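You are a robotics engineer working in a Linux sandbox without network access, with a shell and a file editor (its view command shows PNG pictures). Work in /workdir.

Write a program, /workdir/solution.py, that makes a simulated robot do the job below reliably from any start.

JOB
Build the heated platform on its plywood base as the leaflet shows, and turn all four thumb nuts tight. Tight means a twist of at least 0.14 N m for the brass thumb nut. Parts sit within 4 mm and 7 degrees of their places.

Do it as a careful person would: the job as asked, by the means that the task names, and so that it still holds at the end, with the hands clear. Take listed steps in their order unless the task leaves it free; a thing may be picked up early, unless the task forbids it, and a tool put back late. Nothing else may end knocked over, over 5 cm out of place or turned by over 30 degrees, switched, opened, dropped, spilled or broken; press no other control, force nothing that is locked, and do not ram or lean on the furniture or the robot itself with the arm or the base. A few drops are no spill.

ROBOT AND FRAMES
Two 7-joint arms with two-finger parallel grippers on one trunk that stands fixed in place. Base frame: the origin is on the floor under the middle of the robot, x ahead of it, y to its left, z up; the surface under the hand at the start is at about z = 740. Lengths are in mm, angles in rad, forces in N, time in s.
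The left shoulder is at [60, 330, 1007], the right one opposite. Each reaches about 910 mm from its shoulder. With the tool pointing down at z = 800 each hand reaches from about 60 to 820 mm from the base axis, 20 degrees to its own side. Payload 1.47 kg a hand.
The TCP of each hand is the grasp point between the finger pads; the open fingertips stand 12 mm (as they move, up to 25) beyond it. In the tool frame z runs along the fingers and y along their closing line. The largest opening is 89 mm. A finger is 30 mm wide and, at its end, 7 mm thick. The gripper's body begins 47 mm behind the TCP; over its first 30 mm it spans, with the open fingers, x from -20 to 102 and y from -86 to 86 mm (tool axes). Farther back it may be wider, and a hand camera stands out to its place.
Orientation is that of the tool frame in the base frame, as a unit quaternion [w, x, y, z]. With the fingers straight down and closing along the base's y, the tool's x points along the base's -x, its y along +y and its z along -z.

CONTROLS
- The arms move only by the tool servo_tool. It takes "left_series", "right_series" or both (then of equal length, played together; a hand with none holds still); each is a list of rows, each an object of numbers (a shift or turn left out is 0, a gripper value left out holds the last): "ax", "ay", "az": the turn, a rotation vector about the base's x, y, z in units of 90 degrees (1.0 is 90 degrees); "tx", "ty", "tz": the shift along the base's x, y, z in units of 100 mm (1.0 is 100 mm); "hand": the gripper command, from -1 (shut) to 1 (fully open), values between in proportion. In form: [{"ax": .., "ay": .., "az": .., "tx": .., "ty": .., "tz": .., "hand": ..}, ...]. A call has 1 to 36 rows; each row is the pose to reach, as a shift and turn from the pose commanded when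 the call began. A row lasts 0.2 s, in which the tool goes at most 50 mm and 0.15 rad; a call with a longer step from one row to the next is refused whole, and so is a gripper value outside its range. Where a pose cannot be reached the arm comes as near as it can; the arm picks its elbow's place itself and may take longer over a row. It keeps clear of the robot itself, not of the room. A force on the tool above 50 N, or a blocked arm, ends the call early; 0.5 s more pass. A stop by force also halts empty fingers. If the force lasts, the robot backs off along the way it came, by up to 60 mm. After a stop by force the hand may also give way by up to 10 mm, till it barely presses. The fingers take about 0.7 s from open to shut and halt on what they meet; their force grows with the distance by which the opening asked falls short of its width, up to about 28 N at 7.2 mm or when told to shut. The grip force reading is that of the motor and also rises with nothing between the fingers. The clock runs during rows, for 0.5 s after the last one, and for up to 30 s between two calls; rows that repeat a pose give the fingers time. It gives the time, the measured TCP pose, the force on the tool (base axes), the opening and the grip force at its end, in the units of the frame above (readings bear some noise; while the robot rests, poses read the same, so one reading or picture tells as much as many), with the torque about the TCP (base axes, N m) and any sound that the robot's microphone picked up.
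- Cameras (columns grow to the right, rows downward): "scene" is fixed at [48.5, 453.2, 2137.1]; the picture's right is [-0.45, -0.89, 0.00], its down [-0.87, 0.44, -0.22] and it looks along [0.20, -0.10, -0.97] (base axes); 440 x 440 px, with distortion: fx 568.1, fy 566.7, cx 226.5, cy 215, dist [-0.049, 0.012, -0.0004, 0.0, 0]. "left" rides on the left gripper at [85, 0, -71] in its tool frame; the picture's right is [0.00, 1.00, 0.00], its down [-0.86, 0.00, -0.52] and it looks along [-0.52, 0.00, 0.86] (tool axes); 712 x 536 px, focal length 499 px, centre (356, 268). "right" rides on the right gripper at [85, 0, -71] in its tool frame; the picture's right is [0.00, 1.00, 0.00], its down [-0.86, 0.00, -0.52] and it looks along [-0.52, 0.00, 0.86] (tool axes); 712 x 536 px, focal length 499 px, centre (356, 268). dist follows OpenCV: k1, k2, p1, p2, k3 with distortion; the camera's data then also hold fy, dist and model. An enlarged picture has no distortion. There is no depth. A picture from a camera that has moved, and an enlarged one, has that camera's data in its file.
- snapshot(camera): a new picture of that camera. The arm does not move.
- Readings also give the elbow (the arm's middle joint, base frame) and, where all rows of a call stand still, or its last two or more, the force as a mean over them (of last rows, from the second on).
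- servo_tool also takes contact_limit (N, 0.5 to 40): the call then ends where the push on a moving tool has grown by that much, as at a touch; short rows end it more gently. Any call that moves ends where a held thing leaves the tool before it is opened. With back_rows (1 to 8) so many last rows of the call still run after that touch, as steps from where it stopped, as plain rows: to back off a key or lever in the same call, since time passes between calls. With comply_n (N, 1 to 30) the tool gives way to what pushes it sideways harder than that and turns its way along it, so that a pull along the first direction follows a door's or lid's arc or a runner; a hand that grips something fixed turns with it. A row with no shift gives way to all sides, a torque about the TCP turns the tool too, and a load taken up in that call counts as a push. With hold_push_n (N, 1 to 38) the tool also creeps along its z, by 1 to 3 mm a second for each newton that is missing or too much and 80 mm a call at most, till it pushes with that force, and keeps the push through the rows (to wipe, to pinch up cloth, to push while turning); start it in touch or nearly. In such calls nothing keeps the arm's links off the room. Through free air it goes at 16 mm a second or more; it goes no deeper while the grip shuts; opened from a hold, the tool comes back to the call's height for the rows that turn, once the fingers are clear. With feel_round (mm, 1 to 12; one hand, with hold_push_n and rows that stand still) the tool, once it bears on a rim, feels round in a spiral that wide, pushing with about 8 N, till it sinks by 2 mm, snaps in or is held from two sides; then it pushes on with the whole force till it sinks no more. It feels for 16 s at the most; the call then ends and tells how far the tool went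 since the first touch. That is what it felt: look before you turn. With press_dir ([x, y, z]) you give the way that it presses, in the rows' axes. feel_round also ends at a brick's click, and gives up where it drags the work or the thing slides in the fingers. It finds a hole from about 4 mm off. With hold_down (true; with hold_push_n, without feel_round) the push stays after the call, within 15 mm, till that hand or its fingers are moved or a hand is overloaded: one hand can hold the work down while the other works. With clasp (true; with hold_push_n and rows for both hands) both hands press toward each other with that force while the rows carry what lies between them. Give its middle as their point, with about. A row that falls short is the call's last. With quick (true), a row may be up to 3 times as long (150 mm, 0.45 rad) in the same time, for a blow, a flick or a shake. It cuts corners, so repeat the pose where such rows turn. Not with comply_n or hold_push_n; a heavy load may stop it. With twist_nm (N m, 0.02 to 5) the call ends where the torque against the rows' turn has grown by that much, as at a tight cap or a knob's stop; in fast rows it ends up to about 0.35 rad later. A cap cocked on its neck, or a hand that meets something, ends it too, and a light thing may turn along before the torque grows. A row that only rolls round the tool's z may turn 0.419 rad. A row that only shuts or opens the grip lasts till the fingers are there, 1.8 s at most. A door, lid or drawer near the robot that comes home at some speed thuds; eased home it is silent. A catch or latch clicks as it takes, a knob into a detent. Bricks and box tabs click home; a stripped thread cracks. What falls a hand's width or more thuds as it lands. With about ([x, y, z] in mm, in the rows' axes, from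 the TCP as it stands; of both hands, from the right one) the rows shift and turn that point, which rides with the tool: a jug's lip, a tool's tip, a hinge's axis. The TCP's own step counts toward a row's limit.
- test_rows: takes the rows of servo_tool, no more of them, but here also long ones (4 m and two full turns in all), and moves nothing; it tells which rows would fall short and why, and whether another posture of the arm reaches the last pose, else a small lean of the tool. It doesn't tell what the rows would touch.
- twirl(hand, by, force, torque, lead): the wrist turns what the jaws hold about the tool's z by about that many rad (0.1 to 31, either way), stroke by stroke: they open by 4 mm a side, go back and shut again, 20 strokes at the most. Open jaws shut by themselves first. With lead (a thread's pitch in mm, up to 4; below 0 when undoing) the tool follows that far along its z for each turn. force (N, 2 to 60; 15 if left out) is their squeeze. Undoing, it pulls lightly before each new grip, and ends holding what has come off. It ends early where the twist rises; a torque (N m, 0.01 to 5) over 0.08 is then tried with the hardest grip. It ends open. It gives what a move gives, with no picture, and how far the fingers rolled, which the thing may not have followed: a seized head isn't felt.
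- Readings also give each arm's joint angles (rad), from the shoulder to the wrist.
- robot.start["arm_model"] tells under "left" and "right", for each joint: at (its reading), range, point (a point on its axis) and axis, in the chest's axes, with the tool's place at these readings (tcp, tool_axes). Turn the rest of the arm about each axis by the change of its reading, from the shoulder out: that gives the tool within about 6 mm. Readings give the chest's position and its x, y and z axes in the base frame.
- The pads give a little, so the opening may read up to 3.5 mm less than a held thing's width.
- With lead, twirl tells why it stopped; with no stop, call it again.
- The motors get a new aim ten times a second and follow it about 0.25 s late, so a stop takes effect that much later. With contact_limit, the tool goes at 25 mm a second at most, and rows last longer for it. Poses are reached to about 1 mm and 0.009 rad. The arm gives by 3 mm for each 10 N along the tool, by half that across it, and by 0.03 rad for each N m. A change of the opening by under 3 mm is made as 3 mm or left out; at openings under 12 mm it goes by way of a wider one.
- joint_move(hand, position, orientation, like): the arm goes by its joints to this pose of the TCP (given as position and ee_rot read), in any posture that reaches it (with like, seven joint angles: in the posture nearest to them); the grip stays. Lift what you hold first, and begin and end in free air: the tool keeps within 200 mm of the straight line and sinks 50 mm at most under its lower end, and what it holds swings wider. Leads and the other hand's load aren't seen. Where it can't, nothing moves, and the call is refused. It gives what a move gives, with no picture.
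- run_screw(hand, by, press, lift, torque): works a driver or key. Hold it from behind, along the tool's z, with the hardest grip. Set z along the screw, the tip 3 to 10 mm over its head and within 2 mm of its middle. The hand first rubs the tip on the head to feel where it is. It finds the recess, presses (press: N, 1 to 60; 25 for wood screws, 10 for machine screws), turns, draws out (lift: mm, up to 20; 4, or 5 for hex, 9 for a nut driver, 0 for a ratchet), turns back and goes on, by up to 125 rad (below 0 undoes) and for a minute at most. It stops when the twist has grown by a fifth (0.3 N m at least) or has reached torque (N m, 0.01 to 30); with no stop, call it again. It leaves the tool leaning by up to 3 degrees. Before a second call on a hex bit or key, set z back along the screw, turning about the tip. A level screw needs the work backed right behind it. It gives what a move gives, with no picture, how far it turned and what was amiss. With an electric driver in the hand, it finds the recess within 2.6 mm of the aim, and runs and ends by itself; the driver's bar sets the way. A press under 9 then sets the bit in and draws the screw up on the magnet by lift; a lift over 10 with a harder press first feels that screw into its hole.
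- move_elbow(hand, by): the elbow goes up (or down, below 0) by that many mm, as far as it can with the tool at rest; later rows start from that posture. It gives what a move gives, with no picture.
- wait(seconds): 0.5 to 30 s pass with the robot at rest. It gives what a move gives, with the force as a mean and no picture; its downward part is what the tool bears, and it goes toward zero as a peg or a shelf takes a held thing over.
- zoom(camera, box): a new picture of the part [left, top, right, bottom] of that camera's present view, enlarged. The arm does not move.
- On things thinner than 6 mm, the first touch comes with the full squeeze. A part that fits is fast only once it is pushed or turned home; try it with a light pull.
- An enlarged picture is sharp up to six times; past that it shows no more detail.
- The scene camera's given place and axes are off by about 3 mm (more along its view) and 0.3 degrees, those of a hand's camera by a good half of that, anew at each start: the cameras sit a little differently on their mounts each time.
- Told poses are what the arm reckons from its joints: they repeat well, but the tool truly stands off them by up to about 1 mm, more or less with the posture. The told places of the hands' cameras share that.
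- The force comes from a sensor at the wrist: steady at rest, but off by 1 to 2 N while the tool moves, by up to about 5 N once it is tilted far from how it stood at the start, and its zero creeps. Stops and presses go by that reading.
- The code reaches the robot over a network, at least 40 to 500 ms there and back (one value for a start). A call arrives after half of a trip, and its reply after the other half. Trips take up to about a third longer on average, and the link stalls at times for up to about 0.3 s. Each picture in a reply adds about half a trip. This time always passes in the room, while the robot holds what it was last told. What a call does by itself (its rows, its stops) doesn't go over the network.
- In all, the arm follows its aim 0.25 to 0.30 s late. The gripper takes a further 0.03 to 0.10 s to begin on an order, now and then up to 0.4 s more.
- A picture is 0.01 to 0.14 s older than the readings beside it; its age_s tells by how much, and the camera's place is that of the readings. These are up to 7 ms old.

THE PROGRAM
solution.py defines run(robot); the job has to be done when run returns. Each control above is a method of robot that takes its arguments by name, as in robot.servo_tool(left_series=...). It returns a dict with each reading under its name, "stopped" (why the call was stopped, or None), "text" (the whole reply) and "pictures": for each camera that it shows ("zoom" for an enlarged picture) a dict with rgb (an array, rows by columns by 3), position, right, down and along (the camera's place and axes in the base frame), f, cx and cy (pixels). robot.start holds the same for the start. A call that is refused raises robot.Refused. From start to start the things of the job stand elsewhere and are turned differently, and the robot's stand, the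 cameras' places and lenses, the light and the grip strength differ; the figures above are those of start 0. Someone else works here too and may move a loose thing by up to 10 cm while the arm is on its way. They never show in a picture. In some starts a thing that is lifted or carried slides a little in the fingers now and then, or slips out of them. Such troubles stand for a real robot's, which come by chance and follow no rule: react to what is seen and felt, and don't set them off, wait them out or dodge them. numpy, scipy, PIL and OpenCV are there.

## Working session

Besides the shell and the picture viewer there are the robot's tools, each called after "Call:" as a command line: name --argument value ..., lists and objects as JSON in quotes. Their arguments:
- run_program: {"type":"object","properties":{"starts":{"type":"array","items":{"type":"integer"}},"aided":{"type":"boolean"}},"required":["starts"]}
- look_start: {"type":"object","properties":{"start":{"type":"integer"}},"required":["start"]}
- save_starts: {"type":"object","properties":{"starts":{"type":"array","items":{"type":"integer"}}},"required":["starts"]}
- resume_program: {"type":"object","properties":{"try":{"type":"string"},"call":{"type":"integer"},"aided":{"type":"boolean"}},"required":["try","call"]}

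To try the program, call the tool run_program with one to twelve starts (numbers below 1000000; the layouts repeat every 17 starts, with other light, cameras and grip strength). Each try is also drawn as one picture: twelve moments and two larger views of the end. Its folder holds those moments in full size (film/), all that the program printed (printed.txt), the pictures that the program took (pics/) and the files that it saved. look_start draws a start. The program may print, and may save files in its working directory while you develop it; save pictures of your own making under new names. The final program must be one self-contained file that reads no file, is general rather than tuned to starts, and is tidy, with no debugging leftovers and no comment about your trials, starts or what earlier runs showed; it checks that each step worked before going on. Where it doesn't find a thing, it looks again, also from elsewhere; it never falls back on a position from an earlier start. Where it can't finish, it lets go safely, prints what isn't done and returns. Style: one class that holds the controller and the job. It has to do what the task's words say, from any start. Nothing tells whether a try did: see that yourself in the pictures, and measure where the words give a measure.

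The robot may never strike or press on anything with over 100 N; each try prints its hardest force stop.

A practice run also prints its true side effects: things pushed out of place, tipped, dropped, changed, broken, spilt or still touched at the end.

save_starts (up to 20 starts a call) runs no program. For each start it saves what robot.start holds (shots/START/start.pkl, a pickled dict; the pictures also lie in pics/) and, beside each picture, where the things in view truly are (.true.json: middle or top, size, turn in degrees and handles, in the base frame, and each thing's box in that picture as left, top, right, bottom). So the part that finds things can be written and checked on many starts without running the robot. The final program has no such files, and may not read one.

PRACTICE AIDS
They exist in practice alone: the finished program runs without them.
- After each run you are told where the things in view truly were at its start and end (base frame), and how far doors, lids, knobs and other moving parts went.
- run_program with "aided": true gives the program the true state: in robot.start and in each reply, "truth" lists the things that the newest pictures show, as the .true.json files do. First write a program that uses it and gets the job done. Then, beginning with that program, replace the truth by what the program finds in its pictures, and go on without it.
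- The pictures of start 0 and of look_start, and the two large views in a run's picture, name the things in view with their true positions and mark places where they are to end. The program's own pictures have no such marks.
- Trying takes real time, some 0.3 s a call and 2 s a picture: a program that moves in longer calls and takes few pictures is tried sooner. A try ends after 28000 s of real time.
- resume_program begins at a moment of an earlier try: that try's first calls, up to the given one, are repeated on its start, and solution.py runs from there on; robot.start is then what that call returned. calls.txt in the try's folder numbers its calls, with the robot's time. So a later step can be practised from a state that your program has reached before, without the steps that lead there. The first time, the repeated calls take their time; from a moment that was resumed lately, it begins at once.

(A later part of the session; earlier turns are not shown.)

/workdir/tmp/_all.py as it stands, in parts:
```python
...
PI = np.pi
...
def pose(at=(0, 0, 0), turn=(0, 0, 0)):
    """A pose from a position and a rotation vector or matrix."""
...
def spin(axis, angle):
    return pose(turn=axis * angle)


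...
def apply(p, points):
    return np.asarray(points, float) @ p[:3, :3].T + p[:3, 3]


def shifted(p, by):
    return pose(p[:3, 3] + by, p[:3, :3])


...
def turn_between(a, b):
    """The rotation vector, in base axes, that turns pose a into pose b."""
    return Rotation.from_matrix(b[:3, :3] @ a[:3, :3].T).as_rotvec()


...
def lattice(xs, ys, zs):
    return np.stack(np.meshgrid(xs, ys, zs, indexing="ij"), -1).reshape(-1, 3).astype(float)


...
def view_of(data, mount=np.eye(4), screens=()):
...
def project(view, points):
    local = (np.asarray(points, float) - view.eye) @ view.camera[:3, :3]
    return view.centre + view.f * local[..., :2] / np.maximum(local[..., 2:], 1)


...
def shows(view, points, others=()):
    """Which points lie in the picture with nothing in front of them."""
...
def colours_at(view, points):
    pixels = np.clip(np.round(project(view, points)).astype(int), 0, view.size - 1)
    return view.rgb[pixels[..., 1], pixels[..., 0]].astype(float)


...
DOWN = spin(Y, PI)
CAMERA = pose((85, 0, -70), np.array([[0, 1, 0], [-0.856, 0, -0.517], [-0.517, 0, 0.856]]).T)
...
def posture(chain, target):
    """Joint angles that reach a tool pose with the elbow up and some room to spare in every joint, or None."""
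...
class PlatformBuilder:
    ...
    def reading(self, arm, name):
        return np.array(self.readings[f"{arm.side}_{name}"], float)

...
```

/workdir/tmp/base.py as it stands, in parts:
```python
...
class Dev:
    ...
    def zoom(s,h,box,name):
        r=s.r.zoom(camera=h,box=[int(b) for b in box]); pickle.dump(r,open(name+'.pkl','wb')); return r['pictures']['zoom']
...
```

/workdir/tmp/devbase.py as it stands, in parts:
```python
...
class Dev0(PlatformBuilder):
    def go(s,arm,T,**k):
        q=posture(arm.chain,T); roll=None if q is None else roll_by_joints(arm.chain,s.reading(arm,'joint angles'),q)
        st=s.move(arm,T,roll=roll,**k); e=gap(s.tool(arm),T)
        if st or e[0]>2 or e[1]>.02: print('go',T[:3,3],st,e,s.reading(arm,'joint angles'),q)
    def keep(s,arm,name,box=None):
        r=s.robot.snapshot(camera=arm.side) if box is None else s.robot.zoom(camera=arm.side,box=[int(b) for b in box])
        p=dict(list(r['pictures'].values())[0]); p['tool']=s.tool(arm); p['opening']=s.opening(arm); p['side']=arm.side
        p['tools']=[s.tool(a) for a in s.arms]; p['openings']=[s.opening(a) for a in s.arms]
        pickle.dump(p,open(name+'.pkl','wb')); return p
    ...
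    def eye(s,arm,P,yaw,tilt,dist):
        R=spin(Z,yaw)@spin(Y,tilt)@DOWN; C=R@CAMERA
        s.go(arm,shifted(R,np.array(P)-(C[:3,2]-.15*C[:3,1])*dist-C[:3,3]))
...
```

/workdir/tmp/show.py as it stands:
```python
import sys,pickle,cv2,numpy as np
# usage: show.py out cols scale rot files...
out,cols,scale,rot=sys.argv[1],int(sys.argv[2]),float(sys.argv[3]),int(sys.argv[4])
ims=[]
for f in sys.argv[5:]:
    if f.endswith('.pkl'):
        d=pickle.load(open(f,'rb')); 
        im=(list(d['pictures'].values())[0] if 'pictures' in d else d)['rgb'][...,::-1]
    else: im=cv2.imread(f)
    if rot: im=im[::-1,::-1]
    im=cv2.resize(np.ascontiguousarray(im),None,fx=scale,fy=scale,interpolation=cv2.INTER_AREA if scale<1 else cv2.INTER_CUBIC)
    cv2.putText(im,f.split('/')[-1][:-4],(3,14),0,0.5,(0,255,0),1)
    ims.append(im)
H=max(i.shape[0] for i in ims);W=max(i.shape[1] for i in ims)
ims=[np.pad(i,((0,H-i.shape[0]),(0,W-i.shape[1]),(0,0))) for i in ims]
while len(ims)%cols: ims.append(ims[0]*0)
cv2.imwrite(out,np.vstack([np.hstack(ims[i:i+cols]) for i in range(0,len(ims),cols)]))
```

View /workdir/tmp/a.png

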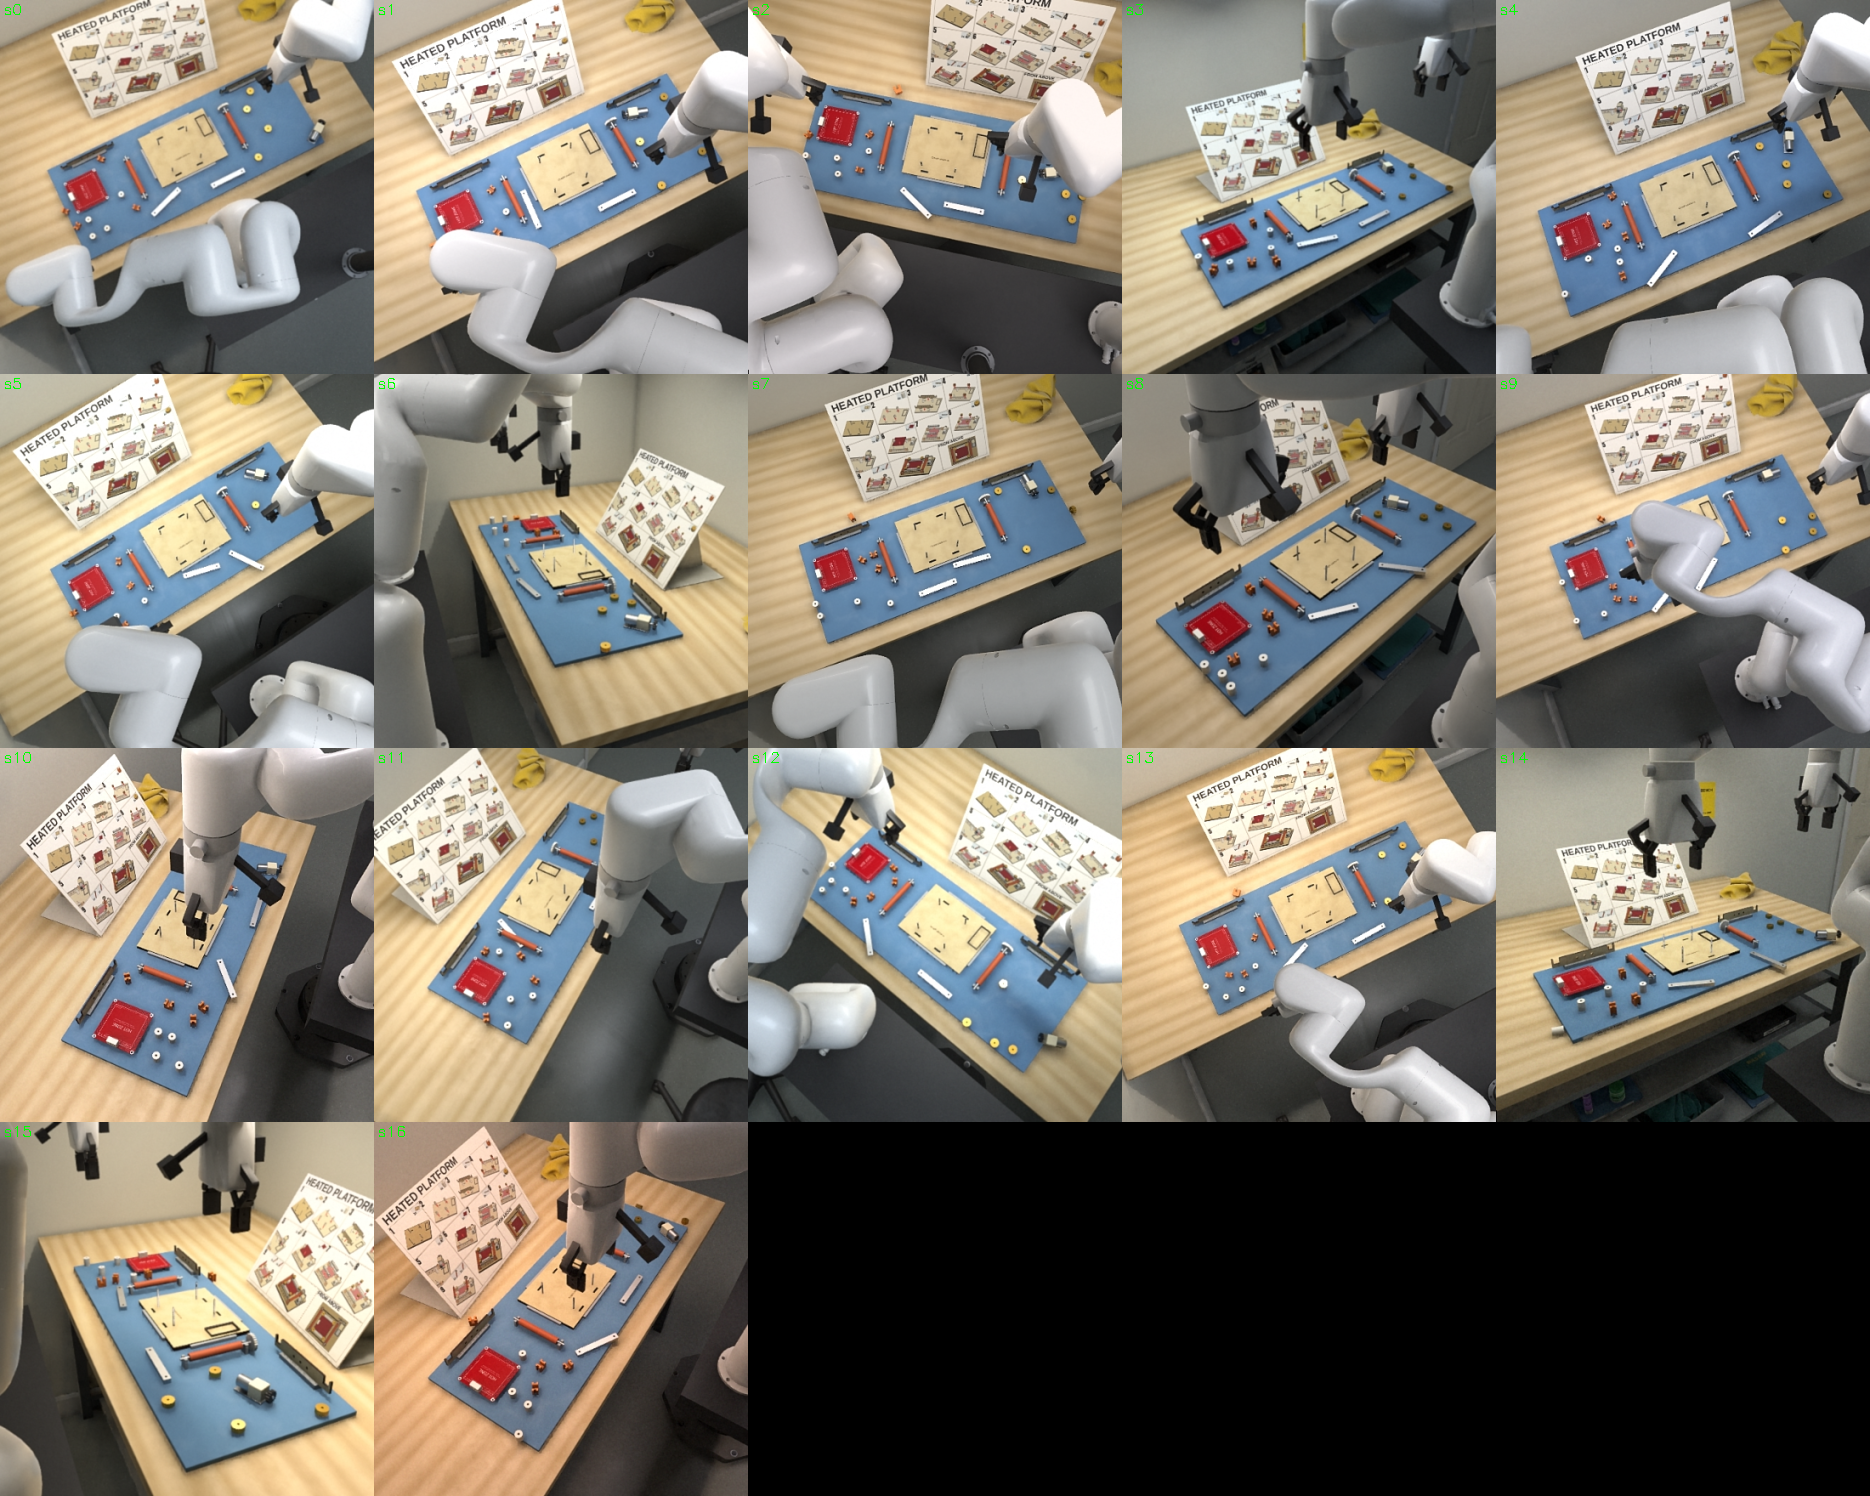

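```bash
cd /workdir && cat > src/e_find.py <<'E'


# ---------------------------------------------------------------------------------------------------- finding things

def find_mat(view):
    """The pose of the middle of the blue mat's top, and the share of it that shows."""
    xs, ys = np.arange(0, 1100, 10.0), np.arange(-800, 1200, 10.0)
    grid = lattice(xs, ys, [MAT_TOP])
    red, green, blue = colours_at(view, grid).T
    blue = (shows(view, grid) & (blue > 1.25 * red + 8) & (green > red)).reshape(len(xs), len(ys)).astype(np.float32)
    cells, best = lattice(np.arange(-450, 451, 10), np.arange(-450, 451, 10), [0]), []
    for yaw in np.radians(np.arange(-45, 46)):
        beyond = (np.abs(apply(spin(Z, -yaw), cells)[:, :2]) - MAT_HALF).max(1).reshape(91, 91)
        kernel = np.clip(-beyond / 5, -1, 1) * (beyond < 30)
        score = cv2.filter2D(blue, -1, kernel / kernel.clip(0).sum(), borderType=cv2.BORDER_CONSTANT)
        i, j = np.unravel_index(score.argmax(), score.shape)
        best.append((score[i, j], xs[i], ys[j], yaw))
    share, x, y, yaw = max(best)
    return pose((x, y, MAT_TOP), Z * yaw), share
E
cat > src/b_parts.py <<'E'


TABLE, MAT_TOP = 740.0, 750.0
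MAT_HALF = np.array([150, 390])
E
cat > tmp/t3.py <<'E'
from lib import *
import time
offs=[(0,0),(100,-50),(0,-100),(100,100),(50,0),(150,0),(100,-100),(100,100),(100,-100),(100,50),(100,50),(200,50),(0,0),(200,-50),(150,50),(50,-50),(100,50)]
for s in range(17):
    d=pickle.load(open(f'/workdir/shots/{s}/start.pkl','rb')); v=view_of(d['pictures']['scene']); t=time.time()
    T,sh=find_mat(v); print(s,T[:2,3]-offs[s],np.degrees(turn_between(np.eye(4),T)[2]),round(sh,2),round(time.time()-t,2))
E
cd tmp && python3 t3.py; cat ../runs/007_start12/calls.txt | sed -n 55,87p | cut -c1-200
```

```text
0 [410. 290.] 0.0 0.63 1.36
1 [410. 300.] 0.0 0.48 1.41
2 [400. 290.] 0.0 0.53 1.58
3 [400. 290.] 0.0 0.64 1.57
4 [400. 280.] 0.0 0.66 1.35
5 [400. 300.] 0.0 0.57 1.67
6 [400. 280.] 0.0 0.57 1.61
7 [400. 290.] 0.0 0.66 1.4
8 [400. 290.] 0.0 0.62 1.34
9 [400. 290.] 0.0 0.55 1.36
10 [400. 300.] 0.0 0.47 1.85
11 [410. 300.] 0.0 0.5 1.23
12 [400. 290.] 0.0 0.65 1.31
13 [390. 290.] 0.0 0.56 1.61
14 [390. 290.] 0.0 0.61 1.9
15 [400. 280.] 0.0 0.56 1.38
16 [400. 290.] 0.0 0.31 1.57
55 93.1 s snapshot
56 95.1 s servo_tool
57 95.8 s snapshot
58 96.5 s zoom
59 100.0 s servo_tool
60 100.5 s snapshot
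61 104.0 s servo_tool
62 107.3 s servo_tool
63 108.9 s servo_tool
64 110.5 s servo_tool
65 111.0 s snapshot
66 111.8 s zoom
67 115.0 s servo_tool
68 115.6 s snapshot
69 116.4 s zoom
70 117.1 s zoom
71 119.6 s servo_tool
72 120.1 s zoom
73 123.6 s servo_tool
74 128.0 s servo_tool
75 129.5 s servo_tool
76 130.9 s servo_tool
77 134.2 s servo_tool
78 138.0 s servo_tool
79 139.4 s servo_tool
80 140.9 s servo_tool
81 141.4 s zoom
82 144.2 s servo_tool
83 144.9 s zoom
84 147.8 s servo_tool
85 152.0 s servo_tool
86 153.4 s servo_tool
87 154.8 s servo_tool
```

```bash
cd /workdir && cat > tmp/e2.py <<'E'
def run(robot):
    d=Dev0(robot); L,R=d.arms
    sv=view_of(robot.start['pictures']['scene']); mat,_=find_mat(sv)
    def pick(arm,P):
        best=[]
        for yaw in (PI/2,-PI/2):
          for tilt in (0.35,0.2,0):
            Rr=spin(Z,yaw)@spin(Y,tilt)@DOWN; C=Rr@CAMERA
            T=shifted(Rr,P-C[:3,3]); q=posture(arm.chain,T)
            if q is not None: best.append((np.abs(q-d.reading(arm,'joint angles')).max()+10*(0.35-tilt),yaw,T))
        return min(best,key=lambda b:b[:2]) if best else None
    for k,(arm,y) in enumerate([(R,-325),(L,325),(L,110),(L,-110)]):
        P=apply(mat,(10,y,330)); b=pick(arm,P)
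        if k==3 or k==0:
            d.go(R,pose((330,-330,1000))@spin(Z,-1.57)@DOWN) if k==3 else None
        if b is None: print('no view',k); continue
        d.go(arm,b[2]); d.keep(arm,f'sv{k}')
        if k==1:
            t=[t for t in robot.start['truth'] if 'spacer' in t['name']] if 'truth' in robot.start else []
    c=project(sv,apply(mat,(290,0,110)))
    w=70; c=np.clip(c,w,440-w)
    r=robot.zoom(camera='scene',box=[int(c[0]-w),int(c[1]-w),int(c[0]+w),int(c[1]+w)])
    pickle.dump(dict(r['pictures']['zoom']),open('leaf.pkl','wb'))
E
./mk tmp/e2.py
```

```text
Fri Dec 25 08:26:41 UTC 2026
```

Call:
run_program --starts '[0,1,2,3,4,5]'

```text
start 0: the program ran to its end; ended at 14 s after 10 calls; force stops 0; side effects: none; picture: runs/008_start0/film.png
truly, at the start (base frame, mm): platform wall middle [531.0, 552.0, 767.0], turned -90.0 degrees; clamp bar middle [304.0, 407.0, 755.0], turned -72.0 degrees; idler roller middle [408.0, 455.0, 769.0], turned -90.0 degrees; platform wall middle [531.0, 28.0, 767.0], turned -90.0 degrees; clamp bar middle [285.0, 214.0, 755.0], turned -90.0 degrees; geared roller middle [413.0, 125.0, 769.0], turned -90.0 degrees; nylon spacer middle [357.0, 628.0, 761.0], turned 17.0 degrees; bearing block middle [505.0, 521.0, 761.0], turned 44.0 degrees; nylon spacer middle [310.0, 591.0, 761.0], turned 28.0 degrees; bearing block middle [355.0, 665.0, 761.0], turned -53.0 degrees; nylon spacer middle [308.0, 637.0, 761.0], turned -30.0 degrees; bearing block middle [411.0, 678.0, 761.0], turned 46.0 degrees; nylon spacer middle [381.0, 513.0, 761.0], turned 33.0 degrees; bearing block middle [327.0, 491.0, 761.0], turned -133.0 degrees; platform heater middle [439.0, 600.0, 768.0], turned -90.0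 degrees; roller motor middle [291.0, -90.0, 765.0], turned -147.0 degrees
truly, at the end (base frame, mm): platform wall middle [531.0, 552.0, 767.0], turned -90.0 degrees; clamp bar middle [304.0, 407.0, 755.0], turned -72.0 degrees; idler roller middle [408.0, 455.0, 769.0], turned -90.0 degrees; platform wall middle [531.0, 28.0, 767.0], turned -90.0 degrees; clamp bar middle [285.0, 214.0, 755.0], turned -90.0 degrees; geared roller middle [413.0, 125.0, 769.0], turned -90.0 degrees; nylon spacer middle [357.0, 628.0, 761.0], turned 17.0 degrees; bearing block middle [505.0, 521.0, 761.0], turned 44.0 degrees; nylon spacer middle [310.0, 591.0, 761.0], turned 28.0 degrees; bearing block middle [355.0, 665.0, 761.0], turned -53.0 degrees; nylon spacer middle [308.0, 637.0, 761.0], turned -30.0 degrees; bearing block middle [411.0, 678.0, 761.0], turned 46.0 degrees; nylon spacer middle [381.0, 513.0, 761.0], turned 33.0 degrees; bearing block middle [327.0, 491.0, 761.0], turned -133.0 degrees; platform heater middle [439.0, 600.0, 768.0], turned -90.0 degrees; roller motor middle [291.0, -90.0, 765.0], turned -147.0 degrees

start 1: the program ran to its end; ended at 13 s after 10 calls; force stops 0; side effects: none; picture: runs/008_start1/film.png
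truly, at the start (base frame, mm): platform wall middle [631.0, 502.0, 767.0], turned -90.0 degrees; clamp bar middle [466.0, 376.0, 755.0], turned 177.0 degrees; idler roller middle [508.0, 405.0, 769.0], turned -90.0 degrees; platform wall middle [631.0, -22.0, 767.0], turned -90.0 degrees; clamp bar middle [385.0, 164.0, 755.0], turned -90.0 degrees; geared roller middle [514.0, 75.0, 769.0], turned -90.0 degrees; nylon spacer middle [450.0, 568.0, 761.0], turned -146.0 degrees; bearing block middle [558.0, 447.0, 761.0], turned -62.0 degrees; nylon spacer middle [404.0, 517.0, 761.0], turned -57.0 degrees; bearing block middle [449.0, 478.0, 761.0], turned 32.0 degrees; nylon spacer middle [389.0, 585.0, 761.0], turned -90.0 degrees; bearing block middle [491.0, 641.0, 746.0], turned 180.0 degrees; nylon spacer middle [486.0, 436.0, 761.0], turned 173.0 degrees; bearing block middle [434.0, 656.0, 750.0], turned -81.0 degrees; platform heater middle [539.0, 550.0, 768.0], turned -90.0 degrees; roller motor middle [579.0, 2.0, 765.0], turned -17.0 degrees
truly, at the end (base frame, mm): platform wall middle [631.0, 502.0, 767.0], turned -90.0 degrees; clamp bar middle [466.0, 376.0, 755.0], turned 177.0 degrees; idler roller middle [508.0, 405.0, 769.0], turned -90.0 degrees; platform wall middle [631.0, -22.0, 767.0], turned -90.0 degrees; clamp bar middle [385.0, 164.0, 755.0], turned -90.0 degrees; geared roller middle [514.0, 75.0, 769.0], turned -90.0 degrees; nylon spacer middle [450.0, 568.0, 761.0], turned -146.0 degrees; bearing block middle [558.0, 447.0, 761.0], turned -62.0 degrees; nylon spacer middle [404.0, 517.0, 761.0], turned -57.0 degrees; bearing block middle [449.0, 478.0, 761.0], turned 32.0 degrees; nylon spacer middle [389.0, 585.0, 761.0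], turned -90.0 degrees; bearing block middle [491.0, 641.0, 746.0], turned 180.0 degrees; nylon spacer middle [486.0, 436.0, 761.0], turned 173.0 degrees; bearing block middle [434.0, 656.0, 750.0], turned -81.0 degrees; platform heater middle [539.0, 550.0, 768.0], turned -90.0 degrees; roller motor middle [579.0, 2.0, 765.0], turned -17.0 degrees

start 2: the program ran to its end; ended at 14 s after 10 calls; force stops 0; side effects: none; picture: runs/008_start2/film.png
truly, at the start (base frame, mm): platform wall middle [531.0, 452.0, 767.0], turned -90.0 degrees; clamp bar middle [273.0, 243.0, 755.0], turned -123.0 degrees; idler roller middle [408.0, 355.0, 769.0], turned -90.0 degrees; platform wall middle [531.0, -72.0, 767.0], turned -90.0 degrees; clamp bar middle [285.0, 114.0, 755.0], turned -90.0 degrees; geared roller middle [413.0, 25.0, 769.0], turned -90.0 degrees; nylon spacer middle [338.0, 563.0, 761.0], turned 170.0 degrees; bearing block middle [579.0, 363.0, 746.0], turned -54.0 degrees; nylon spacer middle [348.0, 477.0, 761.0], turned 77.0 degrees; bearing block middle [397.0, 573.0, 761.0], turned -33.0 degrees; nylon spacer middle [384.0, 397.0, 761.0], turned -87.0 degrees; bearing block middle [431.0, 407.0, 761.0], turned 147.0 degrees; nylon spacer middle [306.0, 464.0, 761.0], turned 88.0 degrees; bearing block middle [329.0, 410.0, 761.0], turned 87.0 degrees; platform heater middle [439.0, 500.0, 768.0], turned -90.0 degrees; roller motor middle [428.0, -101.0, 765.0], turned 17.0 degrees
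truly, at the end (base frame, mm): platform wall middle [531.0, 452.0, 767.0], turned -90.0 degrees; clamp bar middle [273.0, 243.0, 755.0], turned -123.0 degrees; platform wall middle [531.0, -72.0, 767.0], turned -90.0 degrees; clamp bar middle [285.0, 114.0, 755.0], turned -90.0 degrees; geared roller middle [413.0, 25.0, 769.0], turned -90.0 degrees; bearing block middle [579.0, 363.0, 746.0], turned -54.0 degrees; bearing block middle [397.0, 573.0, 761.0], turned -33.0 degrees; bearing block middle [329.0, 410.0, 761.0], turned 87.0 degrees; platform heater middle [439.0, 500.0, 768.0], turned -90.0 degrees; roller motor middle [428.0, -101.0, 765.0], turned 17.0 degrees; brass thumb nut middle [382.0, -194.0, 756.0], turned -45.0 degrees; brass thumb nut middle [378.0, -148.0, 756.0], turned 178.0 degrees; brass thumb nut middle [392.0, -25.0, 756.0], turned 163.0 degrees; brass thumb nut middle [314.0, -175.0, 756.0], turned 159.0 degrees; platform base middle [430.0, 190.0, 777.0], turned -90.0 degrees; platform kit board middle [403.0, 190.0, 756.0], turned -90.0 degrees

start 3: the program ran to its end; ended at 16 s after 10 calls; force stops 0; side effects: none; picture: runs/008_start3/film.png
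truly, at the start (base frame, mm): platform wall middle [631.0, 652.0, 767.0], turned -90.0 degrees; clamp bar middle [399.0, 500.0, 755.0], turned -107.0 degrees; idler roller middle [508.0, 555.0, 769.0], turned -90.0 degrees; platform wall middle [631.0, 128.0, 767.0], turned -90.0 degrees; clamp bar middle [385.0, 314.0, 755.0], turned -90.0 degrees; geared roller middle [514.0, 225.0, 769.0], turned -90.0 degrees; nylon spacer middle [493.0, 587.0, 761.0], turned 123.0 degrees; bearing block middle [553.0, 607.0, 761.0], turned -2.0 degrees; nylon spacer middle [505.0, 777.0, 761.0], turned -157.0 degrees; bearing block middle [451.0, 760.0, 761.0], turned -44.0 degrees; nylon spacer middle [433.0, 617.0, 761.0], turned 165.0 degrees; bearing block middle [423.0, 675.0, 761.0], turned -120.0 degrees; nylon spacer middle [446.0, 721.0, 761.0], turned 39.0 degrees; bearing block middle [393.0, 625.0, 761.0], turned 0.0 degrees; platform heater middle [539.0, 700.0, 768.0], turned -90.0 degrees; roller motor middle [563.0, 96.0, 765.0], turned 77.0 degrees
truly, at the end (base frame, mm): platform wall middle [631.0, 652.0, 767.0], turned -90.0 degrees; clamp bar middle [399.0, 500.0, 755.0], turned -107.0 degrees; idler roller middle [508.0, 555.0, 769.0], turned -90.0 degrees; platform wall middle [631.0, 128.0, 767.0], turned -90.0 degrees; clamp bar middle [385.0, 314.0, 755.0], turned -90.0 degrees; geared roller middle [514.0, 225.0, 769.0], turned -90.0 degrees; nylon spacer middle [493.0, 587.0, 761.0], turned 123.0 degrees; bearing block middle [553.0, 607.0, 761.0], turned -2.0 degrees; nylon spacer middle [505.0, 777.0, 761.0], turned -157.0 degrees; bearing block middle [451.0, 760.0, 761.0], turned -44.0 degrees; nylon spacer middle [433.0, 617.0, 761.0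], turned 165.0 degrees; bearing block middle [423.0, 675.0, 761.0], turned -120.0 degrees; nylon spacer middle [446.0, 721.0, 761.0], turned 39.0 degrees; bearing block middle [393.0, 625.0, 761.0], turned 0.0 degrees; platform heater middle [539.0, 700.0, 768.0], turned -90.0 degrees; roller motor middle [563.0, 96.0, 765.0], turned 77.0 degrees

start 4: the program ran to its end; ended at 13 s after 10 calls; force stops 0; side effects: none; picture: runs/008_start4/film.png
truly, at the start (base frame, mm): platform wall middle [581.0, 552.0, 767.0], turned -90.0 degrees; clamp bar middle [323.0, 426.0, 755.0], turned -60.0 degrees; idler roller middle [458.0, 455.0, 769.0], turned -90.0 degrees; platform wall middle [581.0, 28.0, 767.0], turned -90.0 degrees; clamp bar middle [323.0, 133.0, 755.0], turned 102.0 degrees; geared roller middle [464.0, 125.0, 769.0], turned -90.0 degrees; nylon spacer middle [356.0, 671.0, 761.0], turned 146.0 degrees; bearing block middle [556.0, 478.0, 761.0], turned -72.0 degrees; nylon spacer middle [417.0, 590.0, 761.0], turned -96.0 degrees; bearing block middle [486.0, 517.0, 761.0], turned 108.0 degrees; nylon spacer middle [378.0, 519.0, 761.0], turned 29.0 degrees; bearing block middle [436.0, 484.0, 761.0], turned 178.0 degrees; nylon spacer middle [412.0, 513.0, 761.0], turned 104.0 degrees; bearing block middle [343.0, 525.0, 761.0], turned 0.0 degrees; platform heater middle [489.0, 600.0, 768.0], turned -90.0 degrees; roller motor middle [518.0, -41.0, 765.0], turned -116.0 degrees
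truly, at the end (base frame, mm): platform wall middle [581.0, 552.0, 767.0], turned -90.0 degrees; clamp bar middle [323.0, 426.0, 755.0], turned -60.0 degrees; idler roller middle [458.0, 455.0, 769.0], turned -90.0 degrees; platform wall middle [581.0, 28.0, 767.0], turned -90.0 degrees; clamp bar middle [323.0, 133.0, 755.0], turned 102.0 degrees; geared roller middle [464.0, 125.0, 769.0], turned -90.0 degrees; nylon spacer middle [356.0, 671.0, 761.0], turned 146.0 degrees; bearing block middle [556.0, 478.0, 761.0], turned -72.0 degrees; nylon spacer middle [417.0, 590.0, 761.0], turned -96.0 degrees; bearing block middle [486.0, 517.0, 761.0], turned 108.0 degrees; nylon spacer middle [378.0, 519.0, 761.0], turned 29.0 degrees; bearing block middle [436.0, 484.0, 761.0], turned 178.0 degrees; nylon spacer middle [412.0, 513.0, 761.0], turned 104.0 degrees; bearing block middle [343.0, 525.0, 761.0], turned 0.0 degrees; platform heater middle [489.0, 600.0, 768.0], turned -90.0 degrees; roller motor middle [518.0, -41.0, 765.0], turned -116.0 degrees

start 5: the program ran to its end; ended at 18 s after 10 calls; force stops 0; side effects: none; picture: runs/008_start5/film.png
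truly, at the start (base frame, mm): platform wall middle [681.0, 552.0, 767.0], turned -90.0 degrees; clamp bar middle [463.0, 306.0, 755.0], turned -105.0 degrees; idler roller middle [558.0, 455.0, 769.0], turned -90.0 degrees; platform wall middle [681.0, 28.0, 767.0], turned -90.0 degrees; clamp bar middle [420.0, 179.0, 755.0], turned 31.0 degrees; geared roller middle [564.0, 125.0, 769.0], turned -90.0 degrees; nylon spacer middle [478.0, 576.0, 761.0], turned 85.0 degrees; bearing block middle [612.0, 495.0, 761.0], turned 151.0 degrees; nylon spacer middle [487.0, 664.0, 761.0], turned 92.0 degrees; bearing block middle [551.0, 676.0, 761.0], turned 87.0 degrees; nylon spacer middle [454.0, 622.0, 761.0], turned 2.0 degrees; bearing block middle [446.0, 570.0, 761.0], turned 98.0 degrees; nylon spacer middle [474.0, 488.0, 761.0], turned 31.0 degrees; bearing block middle [533.0, 501.0, 761.0], turned 112.0 degrees; platform heater middle [589.0, 600.0, 768.0], turned -90.0 degrees; roller motor middle [625.0, 4.0, 765.0], turned 135.0 degrees
truly, at the end (base frame, mm): platform wall middle [681.0, 552.0, 767.0], turned -90.0 degrees; clamp bar middle [463.0, 306.0, 755.0], turned -105.0 degrees; idler roller middle [558.0, 455.0, 769.0], turned -90.0 degrees; platform wall middle [681.0, 28.0, 767.0], turned -90.0 degrees; clamp bar middle [420.0, 179.0, 755.0], turned 31.0 degrees; geared roller middle [564.0, 125.0, 769.0], turned -90.0 degrees; nylon spacer middle [478.0, 576.0, 761.0], turned 85.0 degrees; bearing block middle [612.0, 495.0, 761.0], turned 151.0 degrees; nylon spacer middle [487.0, 664.0, 761.0], turned 92.0 degrees; bearing block middle [551.0, 676.0, 761.0], turned 87.0 degrees; nylon spacer middle [454.0, 622.0, 761.0], turned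 2.0 degrees; bearing block middle [446.0, 570.0, 761.0], turned 98.0 degrees; nylon spacer middle [474.0, 488.0, 761.0], turned 31.0 degrees; bearing block middle [533.0, 501.0, 761.0], turned 112.0 degrees; platform heater middle [589.0, 600.0, 768.0], turned -90.0 degrees; roller motor middle [625.0, 4.0, 765.0], turned 135.0 degrees
```

```bash
cd /workdir; ls -l --time-style=full-iso runs/008*/{sv0,leaf}.pkl | cut -c30-
```

```text
320 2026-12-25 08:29:05.900436137 +0000 runs/008_start0/leaf.pkl
982 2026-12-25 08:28:42.012357751 +0000 runs/008_start0/sv0.pkl
320 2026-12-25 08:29:07.660357751 +0000 runs/008_start1/leaf.pkl
982 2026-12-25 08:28:40.908357751 +0000 runs/008_start1/sv0.pkl
320 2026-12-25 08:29:07.812357751 +0000 runs/008_start2/leaf.pkl
982 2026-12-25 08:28:40.448357751 +0000 runs/008_start2/sv0.pkl
320 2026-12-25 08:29:09.576011422 +0000 runs/008_start3/leaf.pkl
982 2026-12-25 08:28:41.264357751 +0000 runs/008_start3/sv0.pkl
320 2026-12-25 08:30:35.309000011 +0000 runs/008_start4/leaf.pkl
982 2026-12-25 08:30:16.452357751 +0000 runs/008_start4/sv0.pkl
320 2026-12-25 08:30:38.377644747 +0000 runs/008_start5/leaf.pkl
982 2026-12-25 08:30:15.507222629 +0000 runs/008_start5/sv0.pkl
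```

```bash
cd /workdir; python3 tmp/show.py tmp/a.png 4 0.68 0 runs/008_start{1,2,3,5}/sv{0,3,2,1}.pkl; cat runs/008*/printed.txt
```

```text
(no output)
```

View /workdir/tmp/a.png

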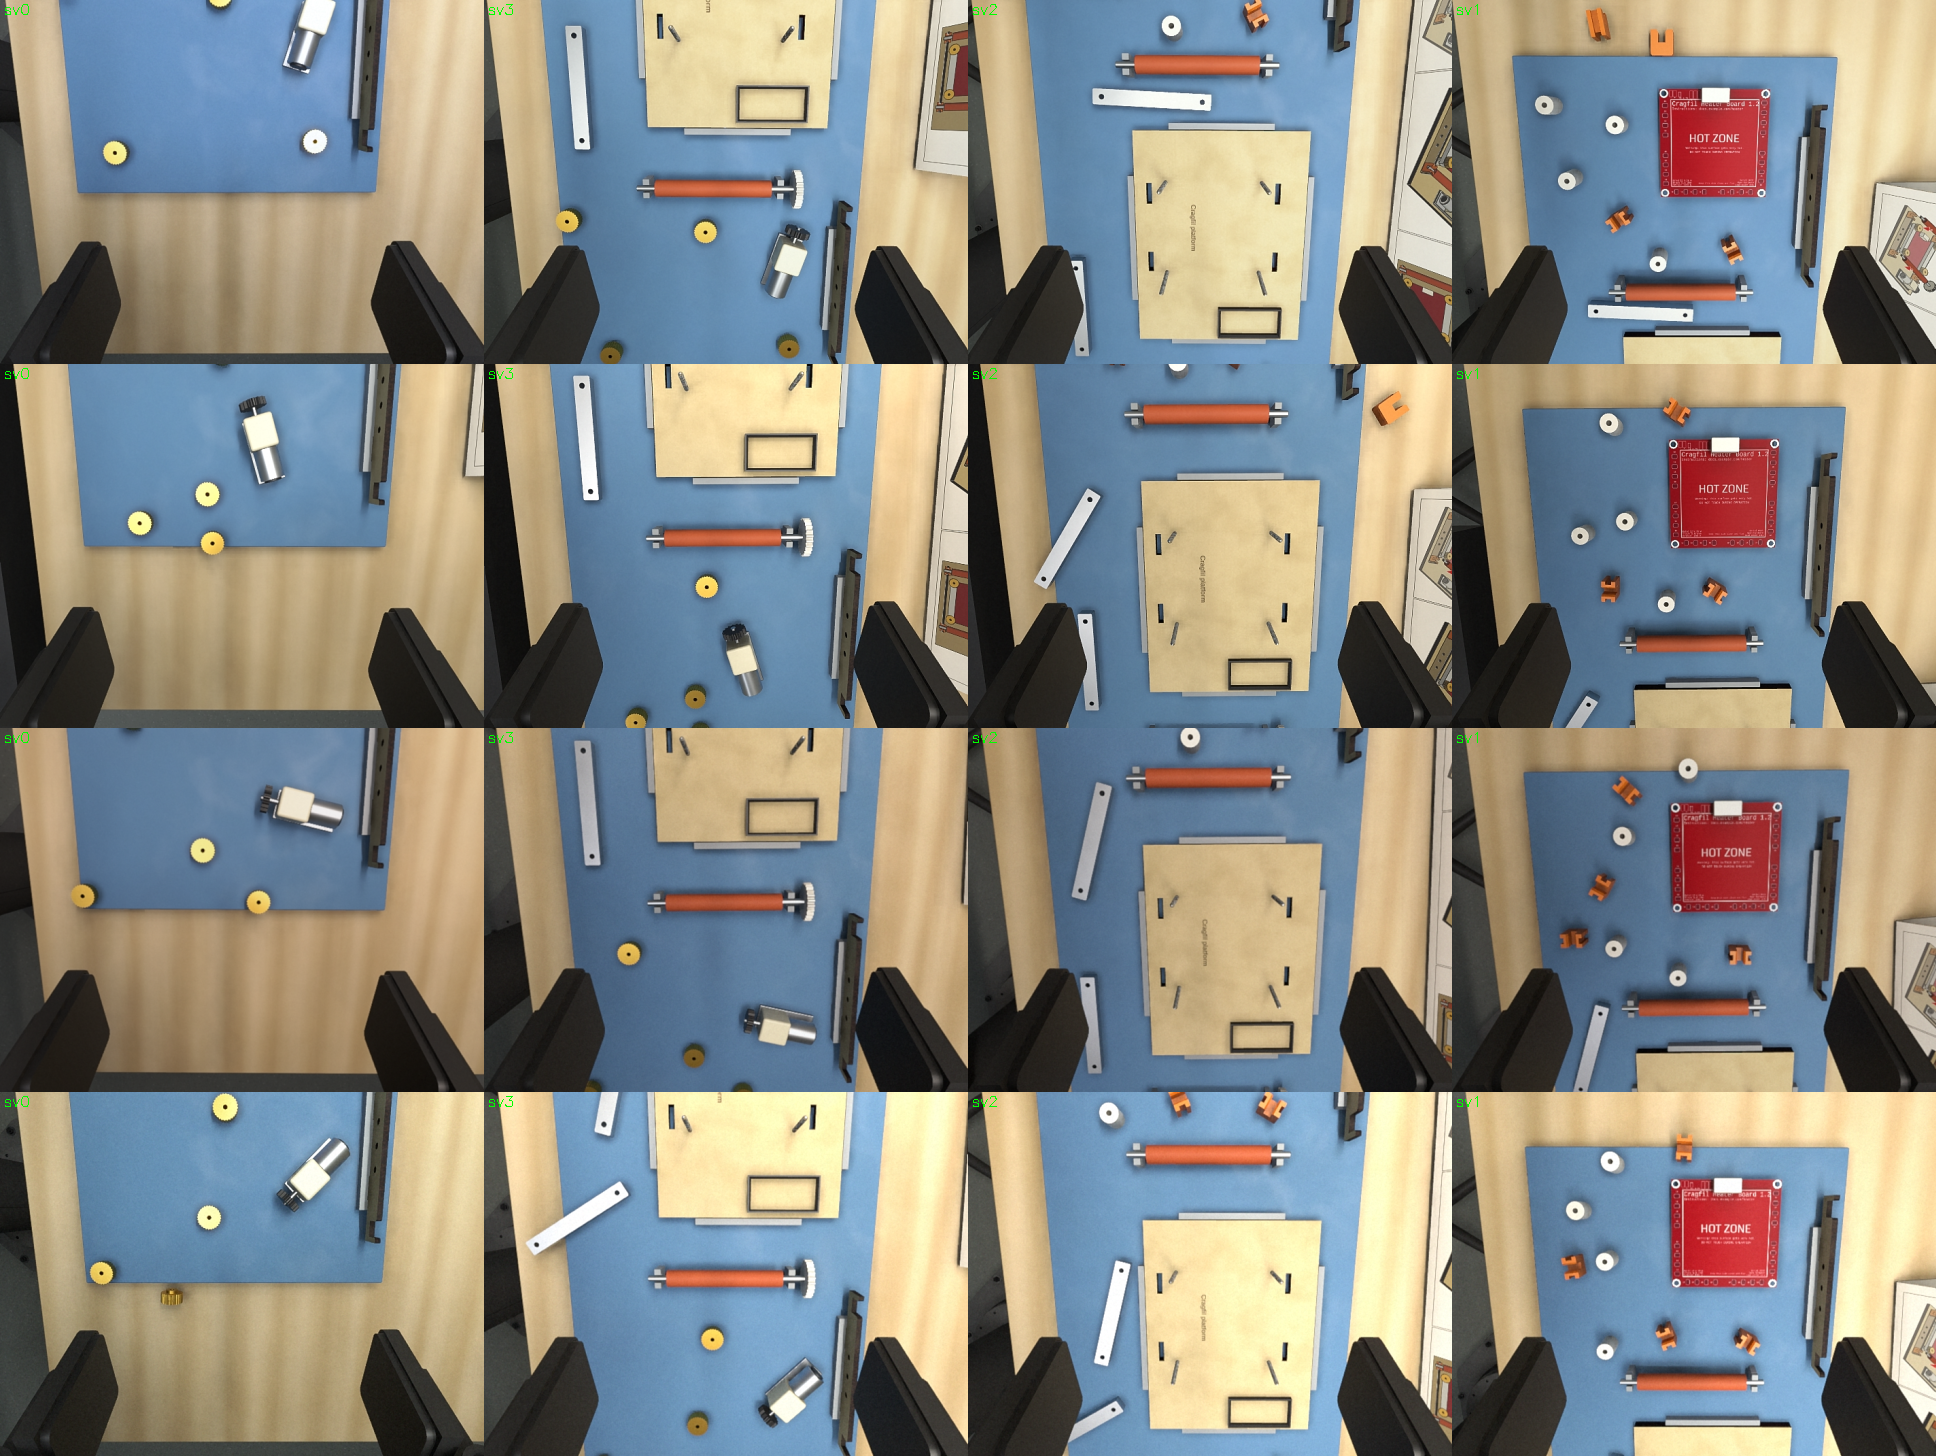

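```bash
cd /workdir && sed -i 's/\[(R,-325),(L,325),(L,110),(L,-110)\]/[(R,-280),(L,350),(L,135),(L,-80)]/' tmp/e2.py && ./mk tmp/e2.py
```

```text
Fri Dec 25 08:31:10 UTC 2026
```

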